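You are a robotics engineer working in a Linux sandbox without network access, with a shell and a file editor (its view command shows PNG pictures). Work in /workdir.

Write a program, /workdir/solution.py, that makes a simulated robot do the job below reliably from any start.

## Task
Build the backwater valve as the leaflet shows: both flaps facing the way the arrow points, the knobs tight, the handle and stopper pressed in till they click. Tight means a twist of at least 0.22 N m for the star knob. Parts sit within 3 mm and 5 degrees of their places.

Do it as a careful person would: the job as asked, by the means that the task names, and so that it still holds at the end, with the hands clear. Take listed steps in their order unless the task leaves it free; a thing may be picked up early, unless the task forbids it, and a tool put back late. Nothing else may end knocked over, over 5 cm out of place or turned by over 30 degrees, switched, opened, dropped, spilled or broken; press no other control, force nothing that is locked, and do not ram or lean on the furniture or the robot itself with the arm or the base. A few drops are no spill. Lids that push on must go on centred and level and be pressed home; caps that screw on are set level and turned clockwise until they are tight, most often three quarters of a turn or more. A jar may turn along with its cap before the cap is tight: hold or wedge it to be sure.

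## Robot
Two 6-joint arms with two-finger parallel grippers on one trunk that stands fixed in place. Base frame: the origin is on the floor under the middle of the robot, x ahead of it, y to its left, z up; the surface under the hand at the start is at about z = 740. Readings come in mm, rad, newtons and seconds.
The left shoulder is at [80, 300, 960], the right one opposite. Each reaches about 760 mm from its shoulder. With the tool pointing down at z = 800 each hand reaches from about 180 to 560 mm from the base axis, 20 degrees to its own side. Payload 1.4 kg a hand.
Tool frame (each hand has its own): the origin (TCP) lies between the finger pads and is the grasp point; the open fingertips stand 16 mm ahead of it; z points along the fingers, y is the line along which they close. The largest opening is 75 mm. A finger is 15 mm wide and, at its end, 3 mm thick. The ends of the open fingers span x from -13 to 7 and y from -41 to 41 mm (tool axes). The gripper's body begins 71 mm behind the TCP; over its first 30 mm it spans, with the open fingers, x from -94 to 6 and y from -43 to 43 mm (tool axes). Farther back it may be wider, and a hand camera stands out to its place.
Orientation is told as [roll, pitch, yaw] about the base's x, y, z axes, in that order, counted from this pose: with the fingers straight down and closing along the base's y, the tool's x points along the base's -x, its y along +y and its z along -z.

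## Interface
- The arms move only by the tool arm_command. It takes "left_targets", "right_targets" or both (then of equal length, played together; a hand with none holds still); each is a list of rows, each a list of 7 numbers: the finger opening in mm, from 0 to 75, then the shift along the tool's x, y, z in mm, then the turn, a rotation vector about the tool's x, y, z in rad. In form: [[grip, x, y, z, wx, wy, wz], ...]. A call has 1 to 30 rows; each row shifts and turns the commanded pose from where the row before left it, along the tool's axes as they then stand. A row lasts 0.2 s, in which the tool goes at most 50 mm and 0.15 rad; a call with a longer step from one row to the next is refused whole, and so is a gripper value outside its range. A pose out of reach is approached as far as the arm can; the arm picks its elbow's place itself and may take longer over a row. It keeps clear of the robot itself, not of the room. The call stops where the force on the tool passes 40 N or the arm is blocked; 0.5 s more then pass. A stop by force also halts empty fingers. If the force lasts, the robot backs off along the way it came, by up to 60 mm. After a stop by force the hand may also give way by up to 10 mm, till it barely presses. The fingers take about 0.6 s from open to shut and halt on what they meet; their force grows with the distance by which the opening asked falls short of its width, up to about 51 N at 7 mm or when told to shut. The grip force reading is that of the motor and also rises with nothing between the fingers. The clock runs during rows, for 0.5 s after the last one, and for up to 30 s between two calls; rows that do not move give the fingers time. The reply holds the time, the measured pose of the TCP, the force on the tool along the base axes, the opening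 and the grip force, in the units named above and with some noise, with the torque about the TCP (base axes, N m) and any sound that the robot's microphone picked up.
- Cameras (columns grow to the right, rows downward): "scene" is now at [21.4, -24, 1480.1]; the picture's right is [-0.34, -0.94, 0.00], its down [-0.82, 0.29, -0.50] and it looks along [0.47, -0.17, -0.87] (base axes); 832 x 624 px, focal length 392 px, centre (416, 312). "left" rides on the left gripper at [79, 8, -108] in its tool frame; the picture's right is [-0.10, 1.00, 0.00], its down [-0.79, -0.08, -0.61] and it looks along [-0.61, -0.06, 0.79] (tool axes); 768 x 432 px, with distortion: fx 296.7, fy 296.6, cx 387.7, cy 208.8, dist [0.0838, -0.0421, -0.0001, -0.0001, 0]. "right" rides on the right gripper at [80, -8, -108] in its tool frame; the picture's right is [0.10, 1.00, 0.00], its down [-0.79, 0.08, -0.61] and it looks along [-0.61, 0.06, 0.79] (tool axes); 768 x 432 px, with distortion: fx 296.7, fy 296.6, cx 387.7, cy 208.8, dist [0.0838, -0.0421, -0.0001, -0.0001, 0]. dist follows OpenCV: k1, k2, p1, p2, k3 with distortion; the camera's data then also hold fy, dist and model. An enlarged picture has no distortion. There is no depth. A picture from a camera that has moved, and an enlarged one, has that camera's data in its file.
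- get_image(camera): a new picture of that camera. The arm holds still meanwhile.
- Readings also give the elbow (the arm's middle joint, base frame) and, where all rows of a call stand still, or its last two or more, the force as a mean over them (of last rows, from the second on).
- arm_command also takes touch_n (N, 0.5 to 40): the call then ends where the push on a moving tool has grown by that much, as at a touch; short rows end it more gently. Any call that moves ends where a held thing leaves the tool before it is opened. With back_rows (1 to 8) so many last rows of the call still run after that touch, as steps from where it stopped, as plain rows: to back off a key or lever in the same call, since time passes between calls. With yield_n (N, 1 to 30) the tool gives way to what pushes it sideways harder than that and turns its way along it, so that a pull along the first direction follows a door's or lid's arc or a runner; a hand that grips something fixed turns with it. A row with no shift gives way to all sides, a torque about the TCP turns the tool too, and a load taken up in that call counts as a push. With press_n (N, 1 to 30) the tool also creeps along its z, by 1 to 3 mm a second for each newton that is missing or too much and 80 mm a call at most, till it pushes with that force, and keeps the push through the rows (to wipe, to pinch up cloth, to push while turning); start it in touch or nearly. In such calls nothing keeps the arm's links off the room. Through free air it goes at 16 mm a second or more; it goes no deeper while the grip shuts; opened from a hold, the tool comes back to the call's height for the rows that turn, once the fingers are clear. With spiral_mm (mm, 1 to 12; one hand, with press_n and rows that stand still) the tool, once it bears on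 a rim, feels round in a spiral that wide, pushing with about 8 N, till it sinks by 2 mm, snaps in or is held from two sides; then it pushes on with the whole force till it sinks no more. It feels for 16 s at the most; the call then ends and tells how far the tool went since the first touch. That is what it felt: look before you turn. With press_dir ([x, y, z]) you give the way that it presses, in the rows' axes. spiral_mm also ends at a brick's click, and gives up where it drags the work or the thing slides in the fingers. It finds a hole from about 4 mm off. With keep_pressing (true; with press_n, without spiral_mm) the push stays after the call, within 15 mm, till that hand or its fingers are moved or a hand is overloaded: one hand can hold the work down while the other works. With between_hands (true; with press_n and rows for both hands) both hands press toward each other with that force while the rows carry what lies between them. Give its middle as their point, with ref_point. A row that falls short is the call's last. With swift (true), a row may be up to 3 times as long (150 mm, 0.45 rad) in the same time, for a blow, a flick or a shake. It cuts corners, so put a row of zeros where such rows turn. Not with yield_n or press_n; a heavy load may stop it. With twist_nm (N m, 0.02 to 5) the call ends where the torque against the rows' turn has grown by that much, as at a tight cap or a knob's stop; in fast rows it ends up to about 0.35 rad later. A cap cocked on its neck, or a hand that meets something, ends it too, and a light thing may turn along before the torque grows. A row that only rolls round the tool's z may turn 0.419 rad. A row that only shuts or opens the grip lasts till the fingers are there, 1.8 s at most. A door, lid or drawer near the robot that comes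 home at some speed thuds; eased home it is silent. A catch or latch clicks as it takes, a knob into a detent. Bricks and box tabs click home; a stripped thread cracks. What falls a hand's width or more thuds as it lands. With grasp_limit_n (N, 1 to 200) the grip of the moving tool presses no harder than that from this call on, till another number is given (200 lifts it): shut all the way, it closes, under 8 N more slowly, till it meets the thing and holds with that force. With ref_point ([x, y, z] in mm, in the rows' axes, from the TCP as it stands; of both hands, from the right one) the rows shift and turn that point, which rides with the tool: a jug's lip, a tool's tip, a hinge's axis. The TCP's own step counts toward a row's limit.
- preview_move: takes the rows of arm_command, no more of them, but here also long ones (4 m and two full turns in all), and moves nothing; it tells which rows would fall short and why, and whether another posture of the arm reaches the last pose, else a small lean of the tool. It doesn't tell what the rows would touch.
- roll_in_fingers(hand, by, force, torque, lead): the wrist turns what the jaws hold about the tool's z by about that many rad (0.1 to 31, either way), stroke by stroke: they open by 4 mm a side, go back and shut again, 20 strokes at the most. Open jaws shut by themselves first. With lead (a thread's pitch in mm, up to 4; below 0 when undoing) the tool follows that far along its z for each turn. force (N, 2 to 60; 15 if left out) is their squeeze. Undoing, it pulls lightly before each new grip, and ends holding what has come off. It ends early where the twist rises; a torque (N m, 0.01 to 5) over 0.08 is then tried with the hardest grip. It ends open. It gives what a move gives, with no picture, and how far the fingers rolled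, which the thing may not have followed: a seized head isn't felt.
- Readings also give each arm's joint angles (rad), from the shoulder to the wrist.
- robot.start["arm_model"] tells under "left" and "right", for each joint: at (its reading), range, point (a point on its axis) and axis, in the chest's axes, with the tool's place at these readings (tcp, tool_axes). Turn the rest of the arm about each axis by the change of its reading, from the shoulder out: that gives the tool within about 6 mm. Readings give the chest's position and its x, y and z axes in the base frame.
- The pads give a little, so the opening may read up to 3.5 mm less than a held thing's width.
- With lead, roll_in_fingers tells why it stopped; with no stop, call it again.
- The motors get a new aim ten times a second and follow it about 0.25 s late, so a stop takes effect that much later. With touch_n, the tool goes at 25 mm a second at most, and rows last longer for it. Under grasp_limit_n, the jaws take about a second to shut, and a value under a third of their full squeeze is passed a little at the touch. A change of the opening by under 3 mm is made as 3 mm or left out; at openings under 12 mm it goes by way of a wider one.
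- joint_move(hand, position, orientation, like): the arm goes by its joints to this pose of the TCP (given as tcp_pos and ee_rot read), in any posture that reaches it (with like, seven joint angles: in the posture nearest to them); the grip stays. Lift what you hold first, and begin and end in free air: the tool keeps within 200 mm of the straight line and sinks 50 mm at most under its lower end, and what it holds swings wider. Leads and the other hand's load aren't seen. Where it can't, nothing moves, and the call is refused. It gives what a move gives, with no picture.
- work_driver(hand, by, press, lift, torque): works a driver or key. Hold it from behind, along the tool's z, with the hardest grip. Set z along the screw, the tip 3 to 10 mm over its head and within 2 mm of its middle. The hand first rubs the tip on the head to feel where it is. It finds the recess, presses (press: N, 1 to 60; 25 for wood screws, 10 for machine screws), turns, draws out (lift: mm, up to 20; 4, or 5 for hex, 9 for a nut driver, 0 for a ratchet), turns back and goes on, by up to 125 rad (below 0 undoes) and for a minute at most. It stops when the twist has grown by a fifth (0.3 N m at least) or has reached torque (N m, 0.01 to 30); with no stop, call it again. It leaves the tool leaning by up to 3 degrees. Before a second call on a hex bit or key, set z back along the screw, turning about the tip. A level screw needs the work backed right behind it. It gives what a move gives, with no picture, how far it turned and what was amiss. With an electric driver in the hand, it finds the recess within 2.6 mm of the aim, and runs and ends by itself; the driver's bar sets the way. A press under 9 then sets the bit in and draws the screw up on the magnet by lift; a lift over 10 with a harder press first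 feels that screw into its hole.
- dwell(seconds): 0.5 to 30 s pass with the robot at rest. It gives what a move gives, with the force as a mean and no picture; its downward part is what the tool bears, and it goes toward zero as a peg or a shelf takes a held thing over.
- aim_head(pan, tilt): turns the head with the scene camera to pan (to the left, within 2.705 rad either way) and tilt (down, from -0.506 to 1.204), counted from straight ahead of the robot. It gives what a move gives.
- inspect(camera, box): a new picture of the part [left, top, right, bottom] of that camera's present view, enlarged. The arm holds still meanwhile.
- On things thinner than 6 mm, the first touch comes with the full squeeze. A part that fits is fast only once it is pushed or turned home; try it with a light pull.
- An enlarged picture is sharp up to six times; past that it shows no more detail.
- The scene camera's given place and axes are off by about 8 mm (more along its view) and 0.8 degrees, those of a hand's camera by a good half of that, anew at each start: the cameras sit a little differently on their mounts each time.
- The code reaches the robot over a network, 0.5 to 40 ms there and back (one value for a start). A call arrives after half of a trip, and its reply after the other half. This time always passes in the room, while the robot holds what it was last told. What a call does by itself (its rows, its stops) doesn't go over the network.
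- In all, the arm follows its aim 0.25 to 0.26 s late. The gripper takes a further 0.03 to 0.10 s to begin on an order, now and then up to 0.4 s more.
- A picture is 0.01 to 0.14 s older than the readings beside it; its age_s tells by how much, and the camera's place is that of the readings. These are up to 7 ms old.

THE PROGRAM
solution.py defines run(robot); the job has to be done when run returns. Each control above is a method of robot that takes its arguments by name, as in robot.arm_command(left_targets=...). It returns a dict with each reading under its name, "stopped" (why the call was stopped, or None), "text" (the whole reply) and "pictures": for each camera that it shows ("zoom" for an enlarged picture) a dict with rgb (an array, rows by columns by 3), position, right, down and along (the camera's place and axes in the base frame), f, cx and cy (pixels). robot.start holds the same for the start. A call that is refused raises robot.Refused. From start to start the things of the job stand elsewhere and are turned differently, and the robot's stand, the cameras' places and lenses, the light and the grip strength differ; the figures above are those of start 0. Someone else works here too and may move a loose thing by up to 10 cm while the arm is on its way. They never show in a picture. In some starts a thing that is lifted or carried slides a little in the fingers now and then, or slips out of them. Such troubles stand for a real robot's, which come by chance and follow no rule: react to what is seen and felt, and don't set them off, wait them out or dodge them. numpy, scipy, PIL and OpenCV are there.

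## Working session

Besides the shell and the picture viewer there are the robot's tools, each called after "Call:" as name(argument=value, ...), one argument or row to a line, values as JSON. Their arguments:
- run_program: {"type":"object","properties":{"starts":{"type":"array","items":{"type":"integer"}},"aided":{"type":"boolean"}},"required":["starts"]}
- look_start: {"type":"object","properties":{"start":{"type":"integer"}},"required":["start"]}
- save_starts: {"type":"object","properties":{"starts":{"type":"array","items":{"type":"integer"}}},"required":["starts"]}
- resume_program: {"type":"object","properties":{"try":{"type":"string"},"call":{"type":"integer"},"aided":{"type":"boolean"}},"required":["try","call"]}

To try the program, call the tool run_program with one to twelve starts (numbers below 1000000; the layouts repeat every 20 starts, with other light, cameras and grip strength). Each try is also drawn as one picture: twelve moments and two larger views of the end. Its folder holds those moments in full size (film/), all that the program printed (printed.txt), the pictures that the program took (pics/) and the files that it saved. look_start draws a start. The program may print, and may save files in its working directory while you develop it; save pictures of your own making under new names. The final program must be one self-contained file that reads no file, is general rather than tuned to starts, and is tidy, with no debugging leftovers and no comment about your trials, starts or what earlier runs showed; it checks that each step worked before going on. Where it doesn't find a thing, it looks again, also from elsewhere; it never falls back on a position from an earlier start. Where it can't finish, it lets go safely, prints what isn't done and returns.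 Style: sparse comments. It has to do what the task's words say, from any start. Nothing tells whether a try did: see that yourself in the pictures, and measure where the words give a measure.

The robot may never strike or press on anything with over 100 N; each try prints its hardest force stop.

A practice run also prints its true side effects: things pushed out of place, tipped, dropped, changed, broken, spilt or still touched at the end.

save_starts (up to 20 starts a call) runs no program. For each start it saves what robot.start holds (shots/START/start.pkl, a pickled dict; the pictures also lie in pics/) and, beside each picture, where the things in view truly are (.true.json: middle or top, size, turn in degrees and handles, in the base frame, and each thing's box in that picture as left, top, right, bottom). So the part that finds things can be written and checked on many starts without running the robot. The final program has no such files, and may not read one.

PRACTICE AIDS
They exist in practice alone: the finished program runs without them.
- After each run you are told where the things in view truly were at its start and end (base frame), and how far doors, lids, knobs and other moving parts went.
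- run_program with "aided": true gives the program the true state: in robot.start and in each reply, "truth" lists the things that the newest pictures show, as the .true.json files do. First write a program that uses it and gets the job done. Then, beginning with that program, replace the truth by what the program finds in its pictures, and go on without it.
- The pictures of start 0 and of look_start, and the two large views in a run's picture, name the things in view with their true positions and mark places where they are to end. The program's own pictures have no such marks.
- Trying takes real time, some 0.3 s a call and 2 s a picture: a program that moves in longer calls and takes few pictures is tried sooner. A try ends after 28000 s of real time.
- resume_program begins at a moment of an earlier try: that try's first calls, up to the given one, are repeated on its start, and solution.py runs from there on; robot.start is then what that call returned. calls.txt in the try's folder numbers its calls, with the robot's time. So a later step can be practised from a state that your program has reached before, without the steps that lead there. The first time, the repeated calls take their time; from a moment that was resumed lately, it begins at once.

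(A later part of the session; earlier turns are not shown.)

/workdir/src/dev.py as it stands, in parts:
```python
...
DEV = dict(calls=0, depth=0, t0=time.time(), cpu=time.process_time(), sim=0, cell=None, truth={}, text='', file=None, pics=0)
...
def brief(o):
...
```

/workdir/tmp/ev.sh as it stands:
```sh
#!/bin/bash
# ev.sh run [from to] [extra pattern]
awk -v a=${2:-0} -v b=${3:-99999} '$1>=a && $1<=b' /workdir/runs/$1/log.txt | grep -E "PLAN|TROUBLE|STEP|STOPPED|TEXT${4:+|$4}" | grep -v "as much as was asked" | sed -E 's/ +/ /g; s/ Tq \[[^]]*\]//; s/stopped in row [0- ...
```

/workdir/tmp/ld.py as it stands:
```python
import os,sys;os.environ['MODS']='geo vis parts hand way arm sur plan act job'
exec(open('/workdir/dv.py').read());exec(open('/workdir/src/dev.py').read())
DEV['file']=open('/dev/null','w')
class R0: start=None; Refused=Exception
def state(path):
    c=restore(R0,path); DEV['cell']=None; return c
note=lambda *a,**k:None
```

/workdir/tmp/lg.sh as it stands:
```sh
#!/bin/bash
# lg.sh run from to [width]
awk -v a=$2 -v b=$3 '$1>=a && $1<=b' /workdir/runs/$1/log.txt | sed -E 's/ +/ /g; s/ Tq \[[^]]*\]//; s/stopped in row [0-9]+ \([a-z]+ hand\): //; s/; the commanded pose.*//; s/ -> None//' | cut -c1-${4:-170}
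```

```bash
cd /workdir && tmp/lg.sh 032_start48 75 90 200 | head -50; python3 - <<'E'
exec(open('/workdir/tmp/ld.py').read())
for n in (64,127,198):
    c=state(f'runs/032_start48/state_{n}.pkl'); DEV['cell']=c
    print(n,[(k,brief(t.T)) for k,t in c.things.items() if 'knob' in k or 'rack' in k])
E
```

```text
 75 163s ~ regard GATE sup 0.76 n 537 moved [ 3.4 0.2 -9.3 -0.4 2.6 -0.2]
 75 163s ~ regard GATE sup 0.76 n 537 moved [ 3.6 0.2 -9.5 -0.4 2.9 -0.2]
 75 163s PLAN steel gate 6.7 cpu 2.5: (pass <-94.2,-167.9,-14.2 y121 t49> right w6([0,-41,97] 68)) put <-45.0,0.0,-90.0 y-0 t0>
 75 163s hand_over left <-94.2,-167.9,-14.2 y121 t49> right w6([0,-41,97] 68)
 76 170s STOPPED the held thing left the tool
 76 170s TEXT the held thing left the tool
 76 170s TROUBLE in travel : the steel gate slipped out of the fingers
 76 170s TROUBLE in hand_over : the steel gate slipped out of the fingers
 76 170s TROUBLE in put : the steel gate slipped out of the fingers
 76 170s recover
 76 170s clear_off left
 77 171s L fingers 14.00 | at [-263.7 17. 50.8] lag [0.1 0.4 0. ] open 14.0 F [-1. 0. 0.] 
 78 176s L travel [ 1.2 -0.3 1.7 1.2 0. 0. ] | at [-575.8 -409.7 191.7] lag [1.4 1.7 0.2] open 14.0 F [-0. -1. -2.] 
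 78 176s clear_off right
 78 176s clear_off left
 78 176s clear_off right
 78 176s locate steel gate <-45.0,0.0,-132.0 y-0 t0> [0.7 0.7 6. 0.02 0.02 0.01]
 78 176s examine steel gate <-45.0,0.0,-132.0 y-0 t0> [0.7 0.7 6. 0.02 0.02 0.01]
 79 176s ~ examine GATE sup 0.42 n 332 moved [ 0.1 0.4 7. -0.8 0.3 1.1]
 80 182s L travel [-0.4 0.32 1.49 0.74 0.19 -0.37] 50 | at [-127. -114.7 99.7] lag [-0.4 -0.2 1.3] open 14.0 F [-0. 0. -1.] 
 81 182s ~ set_by_valve BODY sup 0.85 n 567 moved [-0.7 -1.9 -0.1 -0.1 0. -0.1]
 82 187s L travel [ 1.2 -0.3 1.7 1.2 0. 0. ] | at [-574. -409.5 190.9] lag [ 1.6 -0.1 -0.5] open 14.0 F [-0. 0. -0.] 
 82 187s ~ examine GATE sup 0.26 n 183 moved [-0.5 -0.9 1.3 1.1 -0.4 -0.4]
 83 194s R travel [ 0.53 0.3 1.72 0.22 0.1 -1.04] 50 | at [ 42.7 -42.2 114.3] lag [-0.9 0.4 0.2] open 75.0 F [-1. -0. -0.] 
 84 194s ~ set_by_valve BODY sup 0.83 n 363 moved [ 0.1 0.7 0.1 0.2 -0.2 -0. ]
 85 200s R travel [-1.2 -0.3 1.7 1.2 0. 0. ] | at [ 509.6 -421.7 198.9] lag [ 3.3 -2.9 -0.6] open 75.0 F [ 0. 0. -0.] 
 85 200s ~ examine GATE sup 0.23 n 440 moved [ 0. 0.6 13. 0.3 0.6 -0. ]
 85 200s `examine -> False 
 85 200s scan scene (leaflet lid gasket black gate knob 1 knob 2 knob 3 knob 4)
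 86 200s review . (leaflet lid gasket black gate knob 1 knob 2 knob 3 knob 4)
 86 200s ~ review LEAFLET sup 0.70 n 145 moved [-9.2 1.7 0.3 -0.3 0.2 1.1]
 86 200s ~ review LID sup 0.79 n 223 moved [-0.5 0.9 -0.1 -0.1 0. 0. ]
 86 200s ~ review GASKET sup 0.80 n 272 moved [-5.3 0. -0.2 -0.1 -0.2 1.3]
 86 200s ~ review GATE sup 0.68 n 109 moved [ 0.9 0.7 -0. 0. 0.1 -0.6]
 86 200s ~ review KNOB sup 0.31 n 24 moved [-0.2 5.7 0.1 -0. 0. -0.2]
 86 200s ~ review KNOB sup 0.89 n 27 moved [-0.5 0.4 -0.1 -0. 0. 0. ]
 86 200s ~ review KNOB sup 0.91 n 28 moved [-0.3 0.3 -0. -0. 0. 0.1]
 86 200s ~ review HANDLE sup 0.73 n 38 moved [ 0.6 -0.8 0. 0. 0. 0.1]
 86 200s ~ review STOPPER sup 0.69 n 44 moved [-0.6 -0.1 -0. 0. 0. -0.1]
 86 200s ~ review BLOCK sup 0.81 n 65 moved [ 0.3 -0.1 0. -0. -0. 0.2]
 86 200s rummage steel gate scene .
 87 200s ~ way GATE sup 0.77 n 530 share [0.99 1. ] <-292.4,36.3,-145.3 y-86 t79>
 87 200s `rummage -> steel gate cpu 6.8
 87 200s rummage knob 2 scene .
 89 200s ~ way KNOB sup 0.68 n 132 share [0.89 0.97] <-182.2,-54.9,-142.6 y-131 t56>
 89 200s `rummage -> knob 2 cpu 9.4
 89 200s ~ way GATE sup 0.77 n 530 share [0.99 1. ] <-292.4,36.3,-145.3 y-86 t79>
 89 200s ~ way GATE sup 0.55 n 785 share [1. 1.] <-272.3,150.2,-140.9 y-86 t3>
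 89 200s search (lid gasket steel gate black gate knob 1 knob 2 knob 3 knob 4)
 89 200s `locate -> steel gate cpu 18.4
64 [('knob 1', '<-226.6,-20.5,-150.0 y25 t0>'), ('knob 2', '<341.8,-190.0,-150.0 y-69 t0>'), ('knob 3', '<-36.6,-191.9,-150.0 y5 t0>'), ('rack', '<-269.2,113.7,-150.0 y-86 t0>'), ('knob 4', '<21.2,173.9,-150.2 y52 t0>')]
127 [('knob 1', '<21.2,173.9,-150.2 y52 t0>'), ('knob 3', '<341.8,-190.0,-150.0 y-69 t0>'), ('rack', '<-269.2,113.7,-150.0 y-86 t0>'), ('knob 4', '<-36.6,-191.9,-150.0 y5 t0>'), ('knob 2', '<-182.2,-54.9,-142.6 y-131 t56>')]
198 [('knob 1', '<21.2,173.9,-150.2 y52 t0>'), ('knob 3', '<341.8,-190.0,-150.0 y-69 t0>'), ('rack', '<-269.2,113.7,-150.0 y-86 t0>'), ('knob 4', '<-36.6,-191.9,-150.0 y5 t0>'), ('knob 2', '<-182.2,-54.9,-142.6 y-131 t56>')]
```

```bash
cd /workdir && W=230 tmp/ev.sh 032_start45 | awk '/STEP gasket/,/STEP lid/' | head -40; echo; tmp/lg.sh 032_start53 0 110 150 | grep -v "~ \|glide\|settle\|fingers" | awk 'NR>12' | head -90
```

```text
 220 484s === STEP gasket
 221 484s PLAN gasket 0.2: (take left w28([-96,0,0] 38)) put <0.0,0.0,8.5 y0 t0>
 232 509s PLAN gasket 2.2: (lay <-309.1,-98.3,-133.8 y-35 t0>) (take left w28([-96,0,0] 38)) put <0.0,0.0,8.5 y0 t0>
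 239 520s PLAN gasket 0.2: (take left w28([-96,0,0] 38)) put <0.0,0.0,8.5 y0 t0>
 249 531s PLAN gasket 2.2: (lay <-309.1,-98.3,-133.8 y-35 t0>) (take left w28([-96,0,0] 38)) put <0.0,0.0,8.5 y0 t0>
 256 542s PLAN gasket 0.2: (take left w28([-96,0,0] 38)) put <0.0,0.0,8.5 y0 t0>
 266 554s PLAN gasket 2.2: (lay <-309.1,-98.3,-133.8 y-35 t0>) (take left w28([-96,0,0] 38)) put <0.0,0.0,8.5 y0 t0>
 273 565s PLAN gasket 0.2: (take left w28([-96,0,0] 38)) put <0.0,0.0,8.5 y0 t0>
 287 580s PLAN gasket 2.2: (lay <-309.1,-98.3,-133.8 y-35 t0>) (take left w28([-96,0,0] 38)) put <0.0,0.0,8.5 y0 t0>
 294 591s PLAN gasket 0.2: (take left w28([-96,0,0] 38)) put <0.0,0.0,8.5 y0 t0>
 304 602s PLAN gasket 2.2: (lay <-309.1,-98.3,-133.8 y-35 t0>) (take left w28([-96,0,0] 38)) put <0.0,0.0,8.5 y0 t0>
 311 613s TROUBLE in put : no good hold on the gasket
 313 618s PLAN gasket 0.2: (take left w28([-96,0,0] 38)) put <0.0,0.0,8.5 y0 t0>
 323 640s PLAN gasket 2.2: (lay <-312.5,-99.2,-134.3 y-35 t0>) (take left w28([-96,0,0] 38)) put <0.0,0.0,8.5 y0 t0>
 330 650s PLAN gasket 0.2: (take left w28([-96,0,0] 38)) put <0.0,0.0,8.5 y0 t0>
 340 661s PLAN gasket 0.3: put <0.0,0.0,8.5 y0 t0>
 374 713s === STEP lid

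 10 17s guesses LID . -> (fit0.77/215 fit0.46/160) 
 10 17s confirm lid LID scene fit0.77/215
 11 17s `confirm -> lid 
 11 17s guesses GASKET . -> () 
 11 17s guesses GATE . -> (fit0.44/120 fit0.42/109 fit0.34/82 fit0.33/106 fit0.33/122 fit0.32/105) 
 11 17s confirm steel gate GATE scene fit0.44/120
 12 17s confirm steel gate GATE scene fit0.42/109
 13 17s confirm steel gate GATE scene fit0.34/82
 14 17s guesses KNOB . -> (fit0.91/23 fit0.89/25 fit0.87/25 fit0.66/15) 
 14 17s confirm knob 1 KNOB scene fit0.91/23
 15 17s `confirm -> knob 1 
 15 17s guesses KNOB . -> (fit0.89/25 fit0.87/25 fit0.66/15) 
 15 17s confirm knob 2 KNOB scene fit0.89/25
 16 17s `confirm -> knob 2 
 16 17s guesses KNOB . -> (fit0.87/25 fit0.66/15) 
 16 17s confirm knob 3 KNOB scene fit0.87/25
 17 17s `confirm -> knob 3 
 17 17s guesses KNOB . -> (fit0.66/15) 
 17 17s confirm knob 4 KNOB scene fit0.66/15
 18 17s guesses HANDLE . -> (fit0.77/20) 
 18 17s confirm handle HANDLE scene fit0.77/20
 19 17s guesses STOPPER . -> (fit0.72/39) 
 19 17s confirm stopper STOPPER scene fit0.72/39
 20 17s `confirm -> stopper 
 20 17s guesses BLOCK . -> (fit0.77/63 fit0.77/63 fit0.49/36 fit0.48/27 fit0.43/37 fit0.40/49 fit0.39/62 fit0.37/34) 
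 20 17s confirm block BLOCK scene fit0.77/63
 21 17s `confirm -> block 
 21 17s search . by_hand=False
 21 17s uncover
 22 40s L travel [-0.1 0.4 1. 1.2 0. 0. ] 50 | at [237. -41.5 188.8] lag [0.3 0.4 3.6] open 75.1 F [-1. 0. -1.] 
 22 40s scan scene
 23 40s review . ()
 23 40s guesses LEAFLET . -> () 
 23 40s guesses GASKET . -> (fit0.85/114 fit0.52/130) 
 23 40s confirm gasket GASKET scene fit0.85/114
 24 40s `confirm -> gasket 
 24 40s guesses GATE . -> (fit0.66/106 fit0.63/123 fit0.57/101 fit0.55/86 fit0.51/95 fit0.50/41 fit0.50/48 fit0.46/79) cpu 2.0
 24 40s confirm steel gate GATE scene fit0.66/106
 25 40s `confirm -> steel gate 
 25 40s guesses GATE . -> (fit0.79/74 fit0.75/80 fit0.67/42 fit0.64/43 fit0.51/95 fit0.50/41 fit0.50/74 fit0.50/48) cpu 2.2
 25 40s confirm black gate GATE scene fit0.75/80
 26 40s `confirm -> black gate 
 26 40s guesses KNOB . -> (fit0.51/20) 
 26 40s confirm knob 4 KNOB scene fit0.51/20
 27 40s guesses HANDLE . -> (fit0.77/20) 
 27 40s confirm handle HANDLE scene fit0.77/20
 28 40s `uncover -> True cpu 10.6
 28 40s uncover
 29 58s L travel [1.9 0.4 1. 1.2 0. 0. ] 50 | at [-497.3 -118.7 185.7] lag [ 1.4 -2.1 0.5] open 75.1 F [ 0. -2. -0.] 
 29 58s scan scene
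 30 58s review . ()
 30 58s guesses LEAFLET . -> (fit0.68/140) 
 30 58s confirm leaflet LEAFLET scene fit0.68/140
 31 58s guesses KNOB . -> () 
 31 58s guesses HANDLE . -> (fit0.73/25) 
 31 58s confirm handle HANDLE scene fit0.73/25
 32 58s `uncover -> True cpu 2.6
 32 58s uncover
 32 58s `uncover -> False 
 33 64s L travel [ 1.2 -0.3 1.7 1.2 0. 0. ] | at [-210.8 -77.5 194.2] lag [-1.1 1.9 -0.1] open 75.1 F [-0. -0. 1.] 
 33 64s calibrate left
 34 67s L travel [ 0.74 -0.17 1.88 1.17 0.01 -0.09] 50 | at [-84.5 -72.6 114.1] lag [ 1. -3.8 0. ] open 75.1 F [-1. 0. -0.] 
 37 71s L travel [ 1.36 -0.35 2.06 1.33 0.87 -0.62] 50 | at [-79.4 -99.9 182.7] lag [0.5 3.4 0.7] open 75.1 F [-0. 0. -0.] 
 40 81s L travel [-0.25 -0.44 2.13 1.1 -0.67 0.93] 50 | at [ -7.6 -103.4 152.9] lag [ 0.4 -0.3 -1.1] open 75.1 F [-1. 0. -2.] 
 42 84s L travel [ 0.17 -1.09 2.4 1.21 -0.34 1.47] 50 | at [-111.3 -155.5 130.9] lag [-0.5 -0.5 3.5] open 75.1 F [-1. 0. 0.] 
 44 88s L travel [ 1.01 -0.25 2.1 0.73 0.67 1.53] 50 | at [-108.1 20. 117. ] lag [ 1.4 0.5 -2.7] open 75.1 F [-0. 0. -1.] 
 46 92s L travel [ 0.09 0.39 1.19 1.4 -0.36 1.23] 50 | at [ 63.6 41.3 152. ] lag [-1.2 -1.3 0.8] open 75.1 F [-2. 1. -1.] 
 48 96s L travel [-0.43 0.18 1.79 1.4 -0.61 -0.24] 50 | at [ 67.9 -157.5 88.7] lag [-1.3 0.7 0.6] open 75.1 F [ 1. -0. -0.] 
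 50 101s L travel [-0.3 -0.53 2.24 0.93 -0.61 -1.18] 50 | at [ 65.4 -152.8 103.6] lag [ 0.8 0.8 -0.1] open 75.1 F [1. 1. 0.] 
 51 101s `calibrate errors [ 1. -0.1 0.4 0.4 1.8 2.6] [2.6 3.3 0.5] n 8 cpu 4.1
 52 105s L travel [ 1.2 -0.3 1.7 1.2 0. 0. ] | at [-209.8 -77.3 190.6] lag [0.7 0.8 0.8] open 75.1 F [ 0. -1. -1.] 
 52 105s calibrate right
 53 112s R travel [ 0.71 0.27 1.28 0.86 -0.35 -0.14] 50 | at [ 299.6 -288. 192.3] lag [-0.1 -2.4 3.6] open 75.1 F [ 0. -1. 1.] 
 56 116s R travel [ 0.6 -0.23 1.79 0.57 -0.3 -0.75] 50 | at [ 369.4 -351.2 220.1] lag [ 0.6 1.2 -0.2] open 75.1 F [ 1. 1. -0.] 
 58 119s R travel [ 0.61 -0.44 2.37 0.2 -0.59 -1.13] 50 | at [ 317.7 -387.5 133.2] lag [ 1.4 1. -1.6] open 75.1 F [1. 1. 2.] 
 60 122s R travel [ 0.41 0.31 1.56 0.64 -0.85 -1.94] 50 | at [ 402. -248.6 140.7] lag [ 0.1 -0.5 1.4] open 75.1 F [-1. -0. -0.] 
 62 126s R travel [ 0.74 0.84 0.82 0.62 -0.81 -1.27] 50 | at [ 257.5 -115.4 125.6] lag [-0.4 -0.6 2.8] open 75.1 F [-1. -0. -1.] 
 64 129s R travel [ 0.31 -0.08 1.76 1.14 -1.01 -1.11] 50 | at [ 337.9 -424.7 174.7] lag [0.3 3.1 0.3] open 75.1 F [1. 1. 1.] 
 66 135s R travel [ 0.68 0.14 1.76 0.85 -0.74 1.18] 50 | at [ 215.1 -371. 144.7] lag [ 0. -1.5 0.1] open 75.1 F [ 0. 0. -1.] 
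 68 141s R travel [ 0.94 0.95 0.7 1.03 -0.46 1.25] 50 | at [ 125.3 -205.1 65.2] lag [-2.1 -0.8 0.3] open 75.1 F [1. 2. 1.] 
 69 141s `calibrate errors [ 0.2 0.1 -0. 1.2 -0.9 -1. ] [5.9 4.2 0.5] n 8 cpu 5.6
 71 150s R travel [-1.2 -0.3 1.7 1.2 0. 0. ] | at [ 546.2 -841.1 190.8] lag [ 2.1 0.6 -2. ] open 75.1 F [ 0. -0. 1.] 
 71 150s search .
 71 150s uncover
 71 150s `uncover -> False 
 71 150s peer
 72 156s L travel [ 0.65 0.47 1.19 0.88 -0.34 0.67] 50 | at [-120.7 174.1 135.3] lag [-2.3 -2.9 -1.9] open 75.1 F [-1. -1. -2.] 
 72 156s scan left
 73 156s review . ()
 73 156s guesses LEAFLET . -> (fit0.47/103) 
```

```bash
cd /workdir && cat src/sur.py
```

```text
# ---------------------------------------------------------------- finding things

NEEDED = [name for name in SORTS if name not in ("leaflet", "block")]


def padded(view, mm):
    """The view with what stands in its way made larger."""
    view = copy.copy(view)
    view.blocks = {name: (shape, T, grow + mm) for name, (shape, T, grow) in view.blocks.items()}
    return view


def right_way_round(sort, fit, view):
    """The fit, or the same turned end for end, whichever shows the sort's marks better."""
    if sort.marks is None:
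        return fit
    axis = UP if tilt_of(fit.T) < 0.1 and sort is GATE_SORT else fit.T[:3, 2]
    fits = [fit_edges(sort.shape, turned(fit.T, rot(a * axis), fit.T[:3, 3]), [view], AT_REST, 5, spacing=3) for a in (0, math.pi)]
    return max(fits, key=lambda f: f.support + fit_edges(sort.marks, f.T, [view], [0.5] * 3 + [0.003] * 3, 3, spacing=3).support)


def brightness(shape, T, view):
    W = apply(T, shape.cloud)
    u, v = view.project(W[view.sees(W)]).astype(int).T
    return np.median(view.rgb[v, u].max(1)) if len(u) else 64


def coloured(sort, T, view, share):
    return sort.colour == "other" or view.share(sort.shape, T, view.colour(sort.colour))[1] > share


class Bench(Cell):
    def __init__(self, robot):
        super().__init__(robot)
        self.body = self.top = self.unseen = self.before = None

    def missing(self, names=SORTS):
        return [name for name in names if name not in self.things]

    def margin(self, P):
        """How far points lie inside the bench's edge."""
        if self.top is None:
            return np.full(np.shape(P)[:-1], np.inf)
        T, half = self.top
        return (half - np.abs(apply(inv(T), P)[..., :2])).min(-1)

    def hazard(self, P):
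        """How bad a fall from these points would be: the higher the worse, and worse by the body, by the edge or out of reach."""
        fall = np.maximum(P[..., 2] - TABLE, 0) / 130
        by_body = 1 - (np.abs(apply(inv(self.body.T), P)[..., :2]) - (150, 90)).max(-1) / 70
        far = np.min([np.linalg.norm((P - arm.kin.base)[..., :2], axis=-1) for arm in self.arms], 0) / 100 - 5
        return fall ** 2 + (np.clip(by_body, 0, 1) + np.clip(far, 0, 2) + np.clip(1.8 - self.margin(P) / 60, 0, 4)) * (0.3 + fall)

    def traces(self, sort, view, mask):
        """The mask's patches on the bench that have about the sort's size, each with its place and radius."""
        level = apply(sort.rests[0][0], sum(sort.shape.bounds) / 2)[2]
        for pixels in patches(mask & view.whole(self.margin(view.floor(level)[0]) > 15)):
            W = view.on_plane(pixels, level)
            centre = (W.min(0) + W.max(0)) / 2
            if 0.15 < len(pixels) / view.pixels(centre, 1.0) ** 2 / sort.area < 6 and np.linalg.norm(centre[:2]) < 1300:
                yield pixels, centre, np.ptp(W, axis=0).max() / 2

    def guesses(self, sort, view):
        """Fits of the sort to the patches of its colour that nothing known explains, the best first."""
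        seen, size, fits = view.whole(padded(view, 3).floor(TABLE)[1]), np.ptp(sort.shape.bounds, axis=0).max() / 2, []
        for _, centre, extent in self.traces(sort, view, view.colour(sort.colour) & seen):
            radius = min(abs(extent - size) + 0.5 * size + 5, 220)
            fits += sweep(sort.shape, sort.rests, view, seen, centre, radius, 4)[:1 + (sort is GATE_SORT)]
        return sorted((fit for fit in fits if fit.support > 0.3), key=lambda fit: -fit.support)

    def racked(self):
        return [self.things[name] for name in GATES if self.stands(name, 10)]

    def stands(self, name, level):
        return name in self.things and abs(self.things[name].T[2, 3] - TABLE - level) < 5 and tilt_of(self.things[name].T) < 0.1

    def beside(self, sort, view):
        """Steel mirrors the bench and may show no colour of its own, so the rack's other slot is always worth a look."""
        places = [gate.T @ pose((x, 0, 0)) for gate in self.racked() for x in (-70, 70) if sort is GATE_SORT]
        fits = [fit_edges(GATE, T, [view], AT_REST, 5, spacing=3) for T in places]
        return sorted((fit for fit in fits if fit.count > 30), key=lambda fit: -fit.support)

    def confirm(self, name, sort, camera, guess):
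        """Takes a close look at a guess; returns the thing if it is there."""
        thing = Thing(name, sort.shape, guess.T)
        view = camera.look(thing.corners(), 25)
        fits = sweep(sort.shape, sort.rests, view, view.whole(view.floor(TABLE)[1]), thing.middle(), 22)
        fits.append(fit_edges(sort.shape, guess.T, [view], AT_REST, 12, thing.middle(), spacing=3))
        fit = max(fits, key=lambda f: f.support + 0.7 * view.overlap(sort.shape, f.T, sort.colour, thing.middle()))
        return self.accept(name, fit, view, ON_BENCH)

    def accept(self, name, fit, view, play):
        sort = SORTS[name]
        fit = right_way_round(sort, fit, view)
        thing = Thing(name, sort.shape, fit.T @ pose(3 * UP, rx(math.pi)) if sort.shape is GASKET and fit.T[2, 2] < 0 else fit.T, play)
        thing.view, points = view if sort is GATE_SORT else None, apply(fit.T, sort.shape.cloud)
        clash = any(t.shape.clearance(apply(inv(t.T), points)) < -4 + 2 * (t.shape is sort.shape)
                    for t in self.things.values() if t.shape not in (RACK, REST))
        if fit.support > sort.support and fit.count > 40 and view.sees(points).mean() > 0.3 and coloured(sort, fit.T, view, 0.5) and not clash:
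            return thing

    def resting_gap(self, points):
        return min(points[:, 2].min() - TABLE, *(shape.clearance(apply(inv(T), points), within=20) for shape, T in self.obstacles()))

    def bedded(self, shape, fit, view):
        """The fit, moved along the line of sight until it lies on the bench or on something known."""
        ray, points = unit(fit.centre - view.T[:3, 3]), apply(fit.T, shape.cloud)
        by = min(range(-60, 61, 2), key=lambda by: abs(self.resting_gap(points + by * ray)) + abs(by) * math.dist(*shape.bounds) / 800)
        loose = np.linalg.inv(np.diag([9, 9, 0.2, 0.01, 0.01, 0.01]))
        return fit_edges(shape, shifted(fit.T, by * ray), [view], loose, 8, fit.centre + by * ray, spacing=3)

    def rummage(self, name, camera, wide):
        """Looks for a fallen thing, any way up and also on others, where the bench is bare or the picture has changed."""
        sort, seen = SORTS[name], wide.whole(padded(wide, 3).floor(TABLE)[1])
        shape, size, new = sort.shape, math.dist(*sort.shape.bounds) / 2, seen
        tints = {GATE: ["grey"], KNOB: ["dark", "yellow"]}.get(shape, [sort.colour])
        if camera is self.head:
            unlike = [thing.name for thing in self.things.values() if thing.shape is not shape]
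            new = (np.linalg.norm(wide.tone - self.before.tone, axis=2) > 0.2) & wide.whole(padded(wide.without(*unlike), 3).floor(TABLE)[1])
        found = widened((new | seen) & wide.colour(tints[0]), 1 + 2 * (shape is GASKET))
        for pixels, centre, _ in sorted(self.traces(sort, wide, found), key=lambda trace: -new[tuple(trace[0].T[::-1])].sum())[:3]:
            middles = [wide.on_plane(wide.project(centre), TABLE + z) for z in (25, 75, 150) if TABLE + z + size < wide.T[2, 3]]
            view, patch = camera.look(middles or centre, 1.5 * size), 0 * found
            patch[tuple(pixels.T[::-1])] = 1
            mask, core = (view.enlarged(wide, part) * np.any([*map(view.colour, tints)], 0) for part in (new | seen, patch))

            def merit(fit):
                in_sight, on_mask = view.share(shape, fit.T, mask)
                return fit.support * min(1, in_sight / 0.3) + on_mask * (view.silhouette(shape, fit.T) & core).sum() / (core.sum() + 1)

            loose = sorted((fit for middle in middles for fit in tumble(shape, view, mask, middle, 5)), key=merit)[-5:]
            fits = [(merit(fit) + 0.08, fit) for fit in sweep(shape, sort.rests, view, widened(mask, 25), centre, 0.7 * size)]
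            for fit in (self.bedded(shape, fit, view) for fit in loose):
                fits.append((merit(fit) - abs(self.resting_gap(apply(fit.T, shape.cloud))) / 30, fit))
            best, fit = max(fits, key=lambda option: option[0], default=(0, None))
            thing = best > 1.0 and self.accept(name, fit, view, FALLEN)
            if thing:
                return thing

    def review(self, view, names):
        """Forgets the things that should show in this view and don't."""
        for thing in [self.things[name] for name in names if name in self.things]:
            rest = view.without(thing.name)
            if padded(rest, 3).sees(apply(thing.T, thing.shape.cloud)).mean() > 0.6:
                fit = find_edges(thing.shape, thing.T, [rest], [4, 4, 1, 0.005, 0.005, 0.04], spacing=3)
                if fit.support < 0.4 or not coloured(SORTS[thing.name], fit.T, rest, 0.45):
                    del self.things[thing.name]

    def find(self, name, camera, view):
        sort = SORTS[name]
        for guess in self.beside(sort, view) + self.guesses(sort, view)[:3]:
            thing = self.confirm(name, sort, camera, guess)
            if thing:
                return thing

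    def scan(self, camera, doubted=()):
        """Looks for whatever is missing with this camera, from where it is."""
        view, barren = camera.look(), []
        self.review(view, doubted)
        new_gate = self.missing(GATES)
        for name in (name for name in self.missing() if not any(SORTS[name] is sort for sort in barren)):
            view.blocks = self.blocks(camera.name)
            thing = self.before and name in NEEDED and self.rummage(name, camera, view) or self.find(name, camera, view)
            if thing:
                self.things[name] = thing
            else:
                barren.append(SORTS[name])
        if new_gate and all(name in self.things and self.things[name].view for name in GATES):
            self.tell_gates_apart()
        self.add_stands()
        view.blocks = self.blocks(camera.name)
        self.unseen = self.unseen[~padded(view, 12).sees(self.unseen) | ~view.inside(view.project(self.unseen), 20)]
        for thing in self.things.values():
            self.unseen = self.unseen[thing.shape.distance(apply(inv(thing.T), self.unseen)) > 15]

    def tell_gates_apart(self):
        """Judges each gate again, with the other known to stand in the way; the lighter one is the steel one."""
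        gates, found = [self.things[name] for name in GATES], []
        for gate, other in (gates, gates[::-1]):
            view = gate.view.without(*GATES)
            view.blocks[other.name] = (GATE, other.T, 0.5)
            T = right_way_round(GATE_SORT, Fit(gate.T), view).T
            found.append((brightness(GATE, T, view), T, gate.view))
        for gate, (_, T, view) in zip(gates, sorted(found, key=lambda f: -f[0])):
            gate.T, gate.view = T, view

    def add_stands(self):
        """The rack and the gasket's rest are known by what stands in them."""
        gates = self.racked()
        if len(gates) == 2:
            self.things["rack"] = Thing("rack", RACK, pose((*(gates[0].T + gates[1].T)[:2, 3] / 2, TABLE), rz(yaw_of(gates[0].T))))
        if self.stands("gasket", 16):
            self.things["rest"] = Thing("rest", REST, shifted(self.things["gasket"].T, -16 * UP))

    def forget_views(self):
        T, half = self.top
        cells = apply(T, [(x, y, 12) for x, y in itertools.product(*(np.arange(25 - h, h - 20, 25) for h in half))])
        self.unseen = cells[np.min([np.linalg.norm((cells - arm.kin.base)[:, :2], axis=1) for arm in self.arms], 0) < 780]

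    def uncover(self):
        """Swings an arm, high up, out of the head's way to what it has not seen; tells whether that was worth it."""
        def gain(arm, q):
            view = self.head.sight()
            view.blocks.update(arm.blocks(q))
            return padded(view, 12).sees(self.unseen).sum()

        options = [(arm, arm.folded(outward, forward)) for arm in self.arms for outward in (-0.1, 0.4, 0.9, 1.4, 1.9) for forward in (0, 0.7)]
        arm, q = max(options, key=lambda option: gain(*option))
        if gain(arm, q) < 8:
            return False
        arm.travel(q, 50)
        self.scan(self.head)
        return True

    def peer(self):
        """Looks with a hand's camera where no camera has seen the bench yet; tells whether there was such a view."""
        options = []
        for target in self.rng.permutation(self.unseen)[:10]:
            for arm in (arm for arm in self.arms if not arm.held):
                for q in itertools.islice(self.viewpoints(arm, target, (260, 420), (0.6, 1), self.obstacles(arm), 55, 600), 4):
                    view = arm.sight(arm.place(q) @ arm.mount)
                    view.blocks[arm.name] = (arm.shape(camera=False), arm.place(q), 1.5)
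                    near = np.linalg.norm(self.unseen - view.T[:3, 3], axis=1) < 520
                    options.append(((padded(view, 12).sees(self.unseen) & view.inside(view.project(self.unseen), 30) & near).sum(), arm, q))
        gain, arm, q = max(options, key=lambda option: option[0], default=(0, None, None))
        if gain:
            arm.travel(q, 50)
            self.scan(arm)
        return gain > 0

    def search(self, names, by_hand=True):
        for look, tries in ((self.uncover, 3), (self.peer, 8 * by_hand)):
            for _ in range(tries):
                if not self.missing(names) or not look():
                    break
        self.park()

    def park(self):
        for arm in self.arms:
            arm.retire()

    def free_places(self, thing):
        """Poses in which the thing may be laid down on the bench, within reach."""
        (T, half), obstacles, found = self.top, self.obstacles(without=[thing]), []
        for u in self.rng.uniform(-1, 1, (4000 * (thing.shape not in (GATE, GASKET)), 3)):
            P = pose(apply(T, (*(u[:2] * half), -TABLE)), rz(math.pi * u[2])) @ SORTS[thing.name].rests[0][0]
            if min(math.dist(P[:2, 3], arm.kin.base[:2]) for arm in self.arms) < 620 and len(found) < 500:
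                points = apply(P, thing.shape.cloud)
                if self.margin(points).min() > 25 and all(shape.clearance(apply(inv(O), points)) > 18 for shape, O in obstacles):
                    found.append(P)
        if thing.shape is GASKET and "rest" in self.things:
            found += [self.things["rest"].T @ pose(16 * UP, rz(a)) for a in (0, math.pi)]
        return found

    # ---- the first looks

    def stow(self):
        for arm in self.arms:
            T = arm.place()
            tilt = rot(0.3 * np.cross(unit((T[:3, 3] - arm.kin.base) * (1, 1, 0)), UP))
            arm.glide(shifted(turned(T, tilt, T[:3, 3]), 130 * UP), 120)
            arm.travel(arm.folded(-arm.q[0] * arm.kin.sign))
            arm.retire()

    def find_body(self):
        """Finds the bolted body, and corrects the head's camera so that the body is level at its height."""
        pan, tilt = self.head.home
        for outward, (more_pan, more_tilt) in itertools.product((1.2, 1.9, 0.2), ((0, 0), (0.6, -0.1), (-0.6, -0.1))):
            for arm in self.arms:
                if abs(arm.q[0] - arm.folded(outward)[0]) > 0.1:
                    arm.travel(arm.folded(outward))
            self.head.turn(pan + more_pan, tilt + more_tilt)
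            wide = self.head.look()
            for guess in self.guesses(BODY_SORT, wide)[:2]:
                view = self.head.look(apply(guess.T, np.concatenate(BODY.corners)), 25)
                fit = right_way_round(BODY_SORT, find_edges(BODY, guess.T, [view], [8, 8, 10, 0.015, 0.015, 0.03]), view)
                fit = fit_edges(BODY, fit.T, [view], [30, 30, 30, 0.03, 0.03, 0.1], 8, spacing=3)
                if fit.support > BODY_SORT.support and fit.count > 200:
                    level = turned(np.eye(4), rot(np.cross(fit.T[:3, 2], UP)), view.T[:3, 3])
                    level[2, 3] += FLANGE - (level @ fit.T)[2, 3]
                    self.head.fix, wide.T = inv(self.head.given) @ level @ view.T, level @ wide.T
                    body = Thing("body", BODY, pose((level @ fit.T)[:3, 3], rz(yaw_of(level @ fit.T))))
                    self.measure_bench(wide, body)
                    self.body = self.things["body"] = body
                    return
        raise Trouble("the valve body was not found")

    def measure_bench(self, view, body):
        pieces = [view.on_plane(pixels, TABLE)[:, :2] for pixels in patches(view.colour("wood") & view.whole(view.floor(TABLE)[1]), 7)]
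        pieces = [P for P in pieces if len(P) > 300 and np.linalg.norm(P - body.T[:2, 3], axis=1).min() < 520]
        if not pieces:
            raise Trouble("the bench was not made out")
        middle, size, turn = cv2.minAreaRect(np.concatenate(pieces).astype(np.float32))
        self.top = pose((*middle, TABLE), rz(rad(turn))), vec(*size) / 2

    def survey(self):
        if self.body is None:
            self.stow()
            self.find_body()
        self.forget_views()
        self.scan(self.head)
        self.search(SORTS, by_hand=False)
        for arm in self.arms:
            if len(arm.sightings) < 4:
                self.calibrate(arm)
            arm.retire()
        self.search(SORTS)
        if self.missing(NEEDED):
            raise Trouble("not found: " + ", ".join(self.missing(NEEDED)))

    # ---- getting the arms right

    def viewpoints(self, arm, target, distances, slopes, obstacles, room=55.0, tries=4000):
        """Postures from which the hand's camera looks down on the target, at these distances (mm) and slopes."""
        heading = math.atan2(*(target - arm.kin.base)[1::-1])
        for u in self.rng.uniform(-1, 1, (tries, 6)):
            R = tool_axes(heading + 1.7 * u[0], 0.45 + 0.9 * u[1], u[2])
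            ray = unit(arm.mount[:3, :3] @ vec(0.45 * u[3], -0.34 + 0.12 * u[4], 1))
            if slopes[0] < -(R @ ray)[2] < slopes[1]:
                q, margin = arm.joints_for(pose(target - R @ (arm.mount[:3, 3] + ray * np.interp(u[5], (-1, 1), distances)), R))
                if margin > 0.12 and arm.room(q, obstacles) > room:
                    yield q

    def near_views(self, arm, target, nearest, slope, obstacles, room, count):
        """So many viewpoints: from close by, and from farther off if there are too few of those."""
        found = []
        for k in range(3):
            distances = (nearest + 150 * k, nearest + 150 * (k + 1))
            found += itertools.islice(self.viewpoints(arm, target, distances, (slope * 0.75 ** k, 1), obstacles, room), count - len(found))
            if len(found) > count / 2:
                break
        return found

    def body_views(self, arm, count):
        """Postures, as different as can be, from which the hand's camera sees the body."""
        found = self.near_views(arm, apply(self.body.T, (0, 0, -30)), 265, 0.45, self.obstacles(arm), 55, 80)
        chosen = [min(found, key=lambda q: abs(q[4]) + abs(q[5]))] if found else []
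        while len(chosen) < min(count, len(found)):
            chosen.append(max(found, key=lambda q: min(np.linalg.norm((q - c) * vec(1, 1.5, 1.5, 1, 1, 0.6)) for c in chosen)))
        tour = chosen[:1]
        for _ in chosen[1:]:
            tour.append(min((q for q in chosen if not any(q is t for t in tour)), key=lambda q: np.abs(q - tour[-1]).max()))
        return tour

    def sight_body(self, arm, view, doubt):
        """Corrects the arm's errors by how the body shows in its view."""
        view, T = view.without("body"), self.body.T
        loose = doubt * vec(1, 1, 1, 0.004, 0.004, 0.004)
        fit = find_edges(BODY, T, [view], loose, arm.place()[:3, 3], 5)
        if fit.support > 0.4 and fit.count > 100:
            fit = fit_edges(BODY, fit.T, [view], 3 * loose, 5, arm.place()[:3, 3], spacing=4)
            arm.learn(T, fit)

    def sight_fingers(self, arm, view):
        """Corrects the camera's place on the hand by how the open fingers show; tells whether they did."""
        view = view.without(*view.blocks)
        view.T = arm.mount
        fit = find_edges(finger_outline(), np.eye(4), [view], [4, 4, 4, 0.002, 0.002, 0.002], spacing=3)
        if fit.support > 0.7:
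            arm.mount = arm.mount_prior = shifted(arm.mount, TIPS - apply(fit.T, TIPS))
            arm.mount_sizes[:3] = 0.5
        return fit.support > 0.7

    def calibrate(self, arm):
        fingers = False
        for q in self.body_views(arm, 8):
            arm.travel(q, 50)
            fingers = fingers or self.sight_fingers(arm, arm.look(apply(arm.place(), finger_outline().corners[0]), 6))
            known = len(arm.sightings)
            view = arm.look(self.body.corners(), 40 if known < 2 else 10)
            self.sight_body(arm, view, 12 if known < 1 else 7 if known < 3 else 4)
        if len(arm.sightings) < 4:
            raise Trouble(f"the {arm.name} hand's camera does not make out the body")
```

```bash
cd /workdir && tmp/lg.sh 032_start45 221 250 170 | grep -v "review\|travel\|glide" | head -40; echo; tmp/lg.sh 032_start53 17 135 130 | grep -i "handle" | head -40
```

```text
 221 484s search (lid gasket steel gate black gate knob 1 knob 2 knob 3 knob 4)
 221 484s `locate -> gasket 
 221 484s put gasket ((0 (<0.0,0.0,42.0 y0 t0> <0.0,0.0,25.0 y0 t0> <0.0,0.0,8.5 y0 t0>)) (0 (<0.0,0.0,42.0 y180 t0> <0.0,0.0,25.0 y180 t0> <0.0,0.0,8.5 y180 t0>))) [..] 
 221 484s PLAN gasket 0.2 cpu 0.2: (take left w28([-96,0,0] 38)) put <0.0,0.0,8.5 y0 t0>
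 221 484s take gasket left w28([-96,0,0] 38)
 221 484s grab gasket left w28([-96,0,0] 38)
 222 495s L fingers 40 | at [-576.9 -417.6 194.1] lag [0.3 0.9 0.4] open 40.1 F [ 0. -0. 1.] 
 224 500s ~ spot GASKET sup 0.79 n 513 moved [-2.2 -1.5 -0.9 0.3 0.2 -0.3]
 224 500s spot left gasket (8 8 2.50 0.01 0.01 0.10) -> <-307.6,-100.5,-134.8 y-35 t0> 
 226 504s L settle <-395.5,-58.8,-99.7 y-125 t143> 1.20 -> 0.82 | at [-395.5 -58.3 -101. ] lag [ 0.3 -0. -0.6] open 40.1 F [-1. -0. 1.] 
 227 504s ~ spot GASKET sup 0.71 n 562 moved [ 0.8 0.3 -0.2 -0.1 -0. -0. ]
 227 504s spot left gasket (8 8 2.50 0.01 0.01 0.10) -> <-307.9,-99.8,-134.9 y-35 t0> 
 229 506s L settle <-391.2,-51.4,-123.6 y-125 t143> 1.20 -> 0.38 | at [-391.2 -51.5 -124.3] lag [-0.1 0. -0.3] open 40.1 F [-1. 0. 1.] 
 230 508s L fingers 0 | at [-391.2 -51. -123.9] lag [0.4 0. 0.1] open 27.0 F [1. 2. 3.] 
 230 508s clasp left gasket w28([-96,0,0] 38) | at [-391.2 -51. -123.9] lag [0.4 0. 0.1] open 27.0 F [1. 2. 3.] 
 230 508s `grab -> True 
 231 509s L settle <-391.2,-51.0,-98.9 y-125 t143> 4 tries=2 -> 2.05 | at [-390.8 -50.5 -102.7] lag [ 0.3 -0.2 -1.9] open 27.0 F [ 1. -0. -1.] 
 232 509s ~ regard GASKET sup 0.70 n 449 moved [-0.2 0.1 0.7 0.1 0. -0.4]
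 232 509s ~ regard GASKET sup 0.70 n 448 moved [-0.1 -0. 0.6 0.1 0. -0.4]
 232 509s PLAN gasket 2.2 cpu 0.1: (lay <-309.1,-98.3,-133.8 y-35 t0>) (take left w28([-96,0,0] 38)) put <0.0,0.0,8.5 y0 t0>
 232 509s lay left <-309.1,-98.3,-133.8 y-35 t0>
 234 514s ~ regard GASKET sup 0.73 n 446 moved [ 0.8 -0.6 0.2 -0.1 -0.1 -0.5]
 234 514s ~ regard GASKET sup 0.73 n 446 moved [ 0.7 -0.6 0.3 -0. -0.1 -0.5]
 237 518s L fingers 37.50 | at [-394.1 -50.5 -123.9] lag [0.5 0.9 2.3] open 37.0 F [-1. 0. -1.] 
 239 520s ~ spot GASKET sup 0.80 n 456 moved [-0.3 2.1 0.2 0.3 0.1 0.4]
 239 520s spot left gasket (8 8 2.50 0.01 0.01 0.10) -> <-311.2,-98.6,-133.7 y-34 t0> 
 239 520s PLAN gasket 0.2 cpu 0.2: (take left w28([-96,0,0] 38)) put <0.0,0.0,8.5 y0 t0>
 239 520s take gasket left w28([-96,0,0] 38)
 239 520s grab gasket left w28([-96,0,0] 38)
 240 521s L fingers 40 | at [-386.6 -48.8 -75.8] lag [-1. -0.4 -1.4] open 40.0 F [ 1. 0. -0.] 
 242 523s ~ spot GASKET sup 0.80 n 509 moved [-0.3 2. -0.3 0.1 0. 0.2]
 242 523s spot left gasket (8 8 2.50 0.01 0.01 0.10) -> <-313.1,-98.9,-134.0 y-34 t0> 
 243 526s L settle <-401.7,-58.4,-98.8 y-124 t143> 1.20 -> 1.19 | at [-401.4 -57.8 -96.9] lag [ 0.3 -0.1 1. ] open 40.0 F [ 0. -0. 0.] 
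 244 526s ~ spot GASKET sup 0.72 n 567 moved [ 0.5 -2.8 -1. -0.2 -0.1 -0.3]
 244 526s spot left gasket (8 8 2.50 0.01 0.01 0.10) -> <-310.3,-98.4,-135.0 y-35 t0> 
 246 529s L settle <-394.2,-50.9,-123.8 y-125 t143> 1.20 -> 0.62 | at [-394.1 -50.6 -124.8] lag [ 0.2 -0.1 -0.5] open 40.0 F [-1. -0. 1.] 
 247 530s L fingers 0 | at [-394.4 -50.7 -124.7] lag [ 0.1 0.2 -0.4] open 27.1 F [1. 0. 0.] 
 247 530s clasp left gasket w28([-96,0,0] 38) | at [-394.4 -50.7 -124.7] lag [ 0.1 0.2 -0.4] open 27.1 F [1. 0. 0.] 
 247 530s `grab -> True 
 248 531s L settle <-394.4,-50.7,-99.7 y-125 t143> 4 tries=2 -> 1.03 | at [-394.9 -50.2 -101. ] lag [ 0.3 0.3 -0.7] open 27.1 F [-0. 0. -1.] 

 18 17s guesses HANDLE . -> (fit0.77/20) 
 18 17s confirm handle HANDLE scene fit0.77/20
 19 17s ~ way HANDLE sup 0.78 n 147 share [1. 0.48] <462.9,-46.0,-133.6 y87 t98>
 27 40s guesses HANDLE . -> (fit0.77/20) 
 27 40s confirm handle HANDLE scene fit0.77/20
 28 40s ~ way HANDLE sup 0.78 n 147 share [1. 0.47] <462.9,-46.0,-133.6 y87 t98>
 31 58s guesses HANDLE . -> (fit0.73/25) 
 31 58s confirm handle HANDLE scene fit0.73/25
 32 58s ~ way HANDLE sup 0.79 n 147 share [1. 0.46] <463.0,-46.1,-133.6 y87 t98>
 74 156s guesses HANDLE . -> () 
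 76 162s guesses HANDLE . -> () 
 80 173s guesses HANDLE . -> () 
 83 185s guesses HANDLE . -> () 
 85 193s guesses HANDLE . -> () 
 88 201s guesses HANDLE . -> () 
 90 207s guesses HANDLE . -> () 
 93 216s guesses HANDLE . -> () 
 96 229s TROUBLE in survey : not found: handle
 97 229s guesses HANDLE . -> (fit0.76/20) 
 97 229s confirm handle HANDLE scene fit0.76/20
 98 229s ~ way HANDLE sup 0.78 n 147 share [1. 0.47] <462.9,-46.0,-133.6 y87 t98>
 100 235s guesses HANDLE . -> (fit0.77/21) 
 100 235s confirm handle HANDLE scene fit0.77/21
 101 235s ~ way HANDLE sup 0.78 n 147 share [1. 0.45] <462.9,-46.0,-133.6 y87 t98>
 103 244s guesses HANDLE . -> (fit0.77/20) 
 103 244s confirm handle HANDLE scene fit0.77/20
 104 244s ~ way HANDLE sup 0.78 n 147 share [1. 0.46] <462.9,-46.0,-133.6 y87 t98>
 107 254s guesses HANDLE . -> () 
 109 259s guesses HANDLE . -> (fit0.75/22 fit0.75/24) 
 109 259s confirm handle HANDLE left fit0.75/22
 110 259s ~ way HANDLE sup 0.36 n 157 share [1. 0.84] <586.9,-223.1,-133.6 y80 t98>
 110 259s confirm handle HANDLE left fit0.75/24
 111 259s ~ way HANDLE sup 0.38 n 153 share [1. 0.86] <587.6,-230.8,-133.7 y90 t98>
 113 268s guesses HANDLE . -> () 
 116 280s guesses HANDLE . -> (fit0.72/42) 
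 116 280s confirm handle HANDLE left fit0.72/42
 117 280s ~ way HANDLE sup 0.73 n 151 share [0.94 0.55] <462.3,-49.4,-133.7 y88 t98>
 117 280s `confirm -> handle 
 118 286s thing handle <462.3,-49.4,-133.7 y88 t98> [673.5 72.6 752.3] yaw 43.3 
 120 286s ~ review HANDLE sup 0.71 n 25 moved [ 1. 1.4 0.1 -0. -0. -0.1]
```

```bash
cd /workdir && grep -n "itself is blocked" runs/032_start57/log.txt | head -2; n=$(grep "itself is blocked" runs/032_start57/log.txt | head -1 | awk '{print $1}'); tmp/lg.sh 032_start57 $((n-8)) $((n+45)) 200 | grep -v "review\|~ " | head -50
```

```text
1102: 630  1066s   TROUBLE in screw : the right hand itself is blocked at the knob 2
 622 1056s send {'twist_nm': 0.25} | at [102. 69. 37.7] lag [ 6.8 2.5 10.8] open 35.8 F [2. 0. 3.]
 623 1057s R glide <102.9,68.7,46.4 y-62 t118> 30 | at [103.9 69.4 40.5] lag [ 0.6 -0.9 -5.8] open 35.8 F [ 8. 4. -11.] 
 624 1058s R glide <102.9,68.7,37.4 y-62 t118> 30 | at [103.8 69.5 38.3] lag [ 0.8 -0.8 1. ] open 35.8 F [-1. -0. 2.] 
 624 1058s `start_thread -> 0.37 
 625 1060s STOPPED the torque grew by the amount asked
 625 1060s send {'twist_nm': 0.25} | at [97.8 67.5 39.3] lag [0. 0. 0.] open 36.5 F [1. 1. 2.]
 626 1061s R fingers 53.70 | at [97.3 66.8 38.4] lag [-0.7 0.5 -0.9] open 53.4 F [-0. 1. 1.] 
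 627 1062s R fingers 0 | at [97.8 66.7 37.9] lag [-0.8 0. -1.5] open 36.2 F [ 1. -1. -0.] 
 628 1063s STOPPED the torque grew by the amount asked
 628 1063s send {'twist_nm': 0.36} | at [97.5 66.8 37.8] lag [0. 0. 0.] open 36.2 F [-1. -0. 2.]
 629 1064s R fingers 53.70 | at [97.7 66.8 37.8] lag [ 0. -0.2 0. ] open 54.1 F [-1. -1. 0.] 
 630 1066s STOPPED the torque grew by the amount asked
 630 1066s send {'twist_nm': 0.36} | at [104.5 67.1 36.1] lag [0. 0. 0.] open 54.1 F [ 1. -0. -1.]
 630 1066s TROUBLE in screw : the right hand itself is blocked at the knob 2
 630 1066s recover
 630 1066s clear_off left
 631 1072s L travel [ 1.2 -0.3 1.7 1.2 0. 0. ] | at [-585.8 -415.9 198.5] lag [1.5 0.8 0.8] open 53.1 F [ 0. 0. -0.] 
 631 1072s clear_off right
 632 1073s R glide <104.7,50.3,54.9 y-83 t119> 40 | at [104. 51.4 53.7] lag [ 1.1 0.7 -1.2] open 54.1 F [ 2. 1. -0.] 
 633 1074s R glide <104.4,34.6,72.3 y-84 t118> 40 | at [103.1 34.9 72.1] lag [ 0.3 1.2 -0.2] open 54.1 F [ 0. 0. -0.] 
 634 1076s R glide <103.5,18.1,90.6 y-85 t118> 40 | at [103.3 18.3 90.5] lag [ 0.3 0.2 -0.2] open 54.1 F [1. 0. 1.] 
 635 1081s R travel [-1.2 -0.3 1.7 1.2 0. 0. ] | at [ 514.6 -432.3 205. ] lag [-1.7 1.3 1.4] open 54.1 F [ 0. 0. -0.] 
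 635 1081s clear_off left
 635 1081s clear_off right
 635 1081s locate knob 2 <97.0,77.0,15.0 y0 t0> [1.5 1.5 6. 0.01 0.01 0.3 ]
 635 1081s scan scene (leaflet knob 3 knob 4 handle stopper block)
 636 1081s search (lid gasket steel gate black gate knob 1 knob 2 knob 3 knob 4)
 636 1081s `locate -> knob 2 
 636 1081s hold_in_place knob 2 ((0.00 (<97.0,77.0,17.9 y5 t0> <97.0,77.0,17.9 y-4 t0> <97.0,77.0,17.9 y-13 t0> <97.0,77.0,17.9 y-22 t0> <97.0,77.0,17.9 y-31 t0> <97.0,77.0,17.9 y-40 t0> <97.0,77.0,17
 636 1081s PLAN knob 2 0.8 cpu 0.0: (take right w38([-1,0,12] 52)) put <97.0,77.0,17.9 y-13 t0>
 636 1081s grab knob 2 right w38([-1,0,12] 52)
 637 1083s R fingers 51.77 | at [ 514.7 -432.2 204.9] lag [ 0.1 -0.1 -0.1] open 51.2 F [ 1. 0. -0.] 
 638 1089s R travel <126.1,54.3,92.6 y-37 t128> | at [125.4 52.8 92.6] lag [-1.5 0.6 -0.1] open 51.2 F [-1. -0. -0.] 
 639 1089s spot right knob 2 (8 8 2.50 0.01 0.01 0.10) -> <95.6,78.0,19.4 y6 t1> 
 640 1091s R glide <112.7,64.8,62.7 y-36 t127> 60 touch_n=14 | at [112.6 64.3 64. ] lag [-0.5 0. 1.3] open 51.2 F [3. 0. 1.] 
 640 1091s R settle <112.7,64.8,62.7 y-36 t127> 1.20 -> 0.84 | at [112.6 64.3 64. ] lag [-0.2 0. 0.6] open 51.2 F [3. 0. 1.] 
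 641 1091s spot right knob 2 (8 8 2.50 0.01 0.01 0.10) -> <95.8,78.2,20.2 y6 t1> 
 642 1093s R glide <104.2,71.3,40.8 y-36 t126> 25 touch_n=14 | at [102.8 71. 41. ] lag [-0.4 1.3 0.2] open 51.2 F [-1. 0. 0.] 
 644 1095s R settle <104.2,71.3,40.8 y-36 t126> 1.20 -> 0.48 | at [104.2 71.6 41.4] lag [0.2 0. 0.2] open 51.2 F [-4. -0. -1.] 
 645 1097s R fingers 0 | at [105.2 72.3 41.6] lag [ 0.9 -1. 0.4] open 37.1 F [-0. 0. 1.] 
 645 1097s clasp right knob 2 w38([-1,0,12] 52) | at [105.2 72.3 41.6] lag [ 0.9 -1. 0.4] open 37.1 F [-0. 0. 1.] 
 645 1097s `grab -> True 
 645 1097s `hold_in_place -> (right (<97.0,77.0,17.9 y5 t0> <97.0,77.0,17.9 y-4 t0> <97.0,77.0,17.9 y-13 t0> <97.0,77.0,17.9 y-22 t0> <97.0,77.0,17.9 y-31 t0> <97.0,77.0,17.9 y-40 t0> <97.0,77.0,17.9 
 645 1097s screw right (97.00 77.00) 18.00 1.26
 645 1097s fit_strokes right <105.2,70.4,32.6 y-36 t127> [ 650.36 -135.92 901. ] 1.26
 645 1097s `fit_strokes -> (-0.06 -0.05) 
 645 1097s start_thread right <105.2,70.4,39.6 y-36 t127> [ 650.36 -135.92 908. ]
 646 1098s STOPPED the torque grew by the amount asked
 646 1098s send {'twist_nm': 0.25} | at [103.7 71.8 41.2] lag [0. 0. 0.] open 37.1 F [1. 0. 2.]
 647 1100s R glide <105.2,70.4,48.6 y-36 t127> 30 | at [106.1 73.1 43.5] lag [ 2.7 -0.8 -5.1] open 36.8 F [ 3. 1. -6.] 
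```

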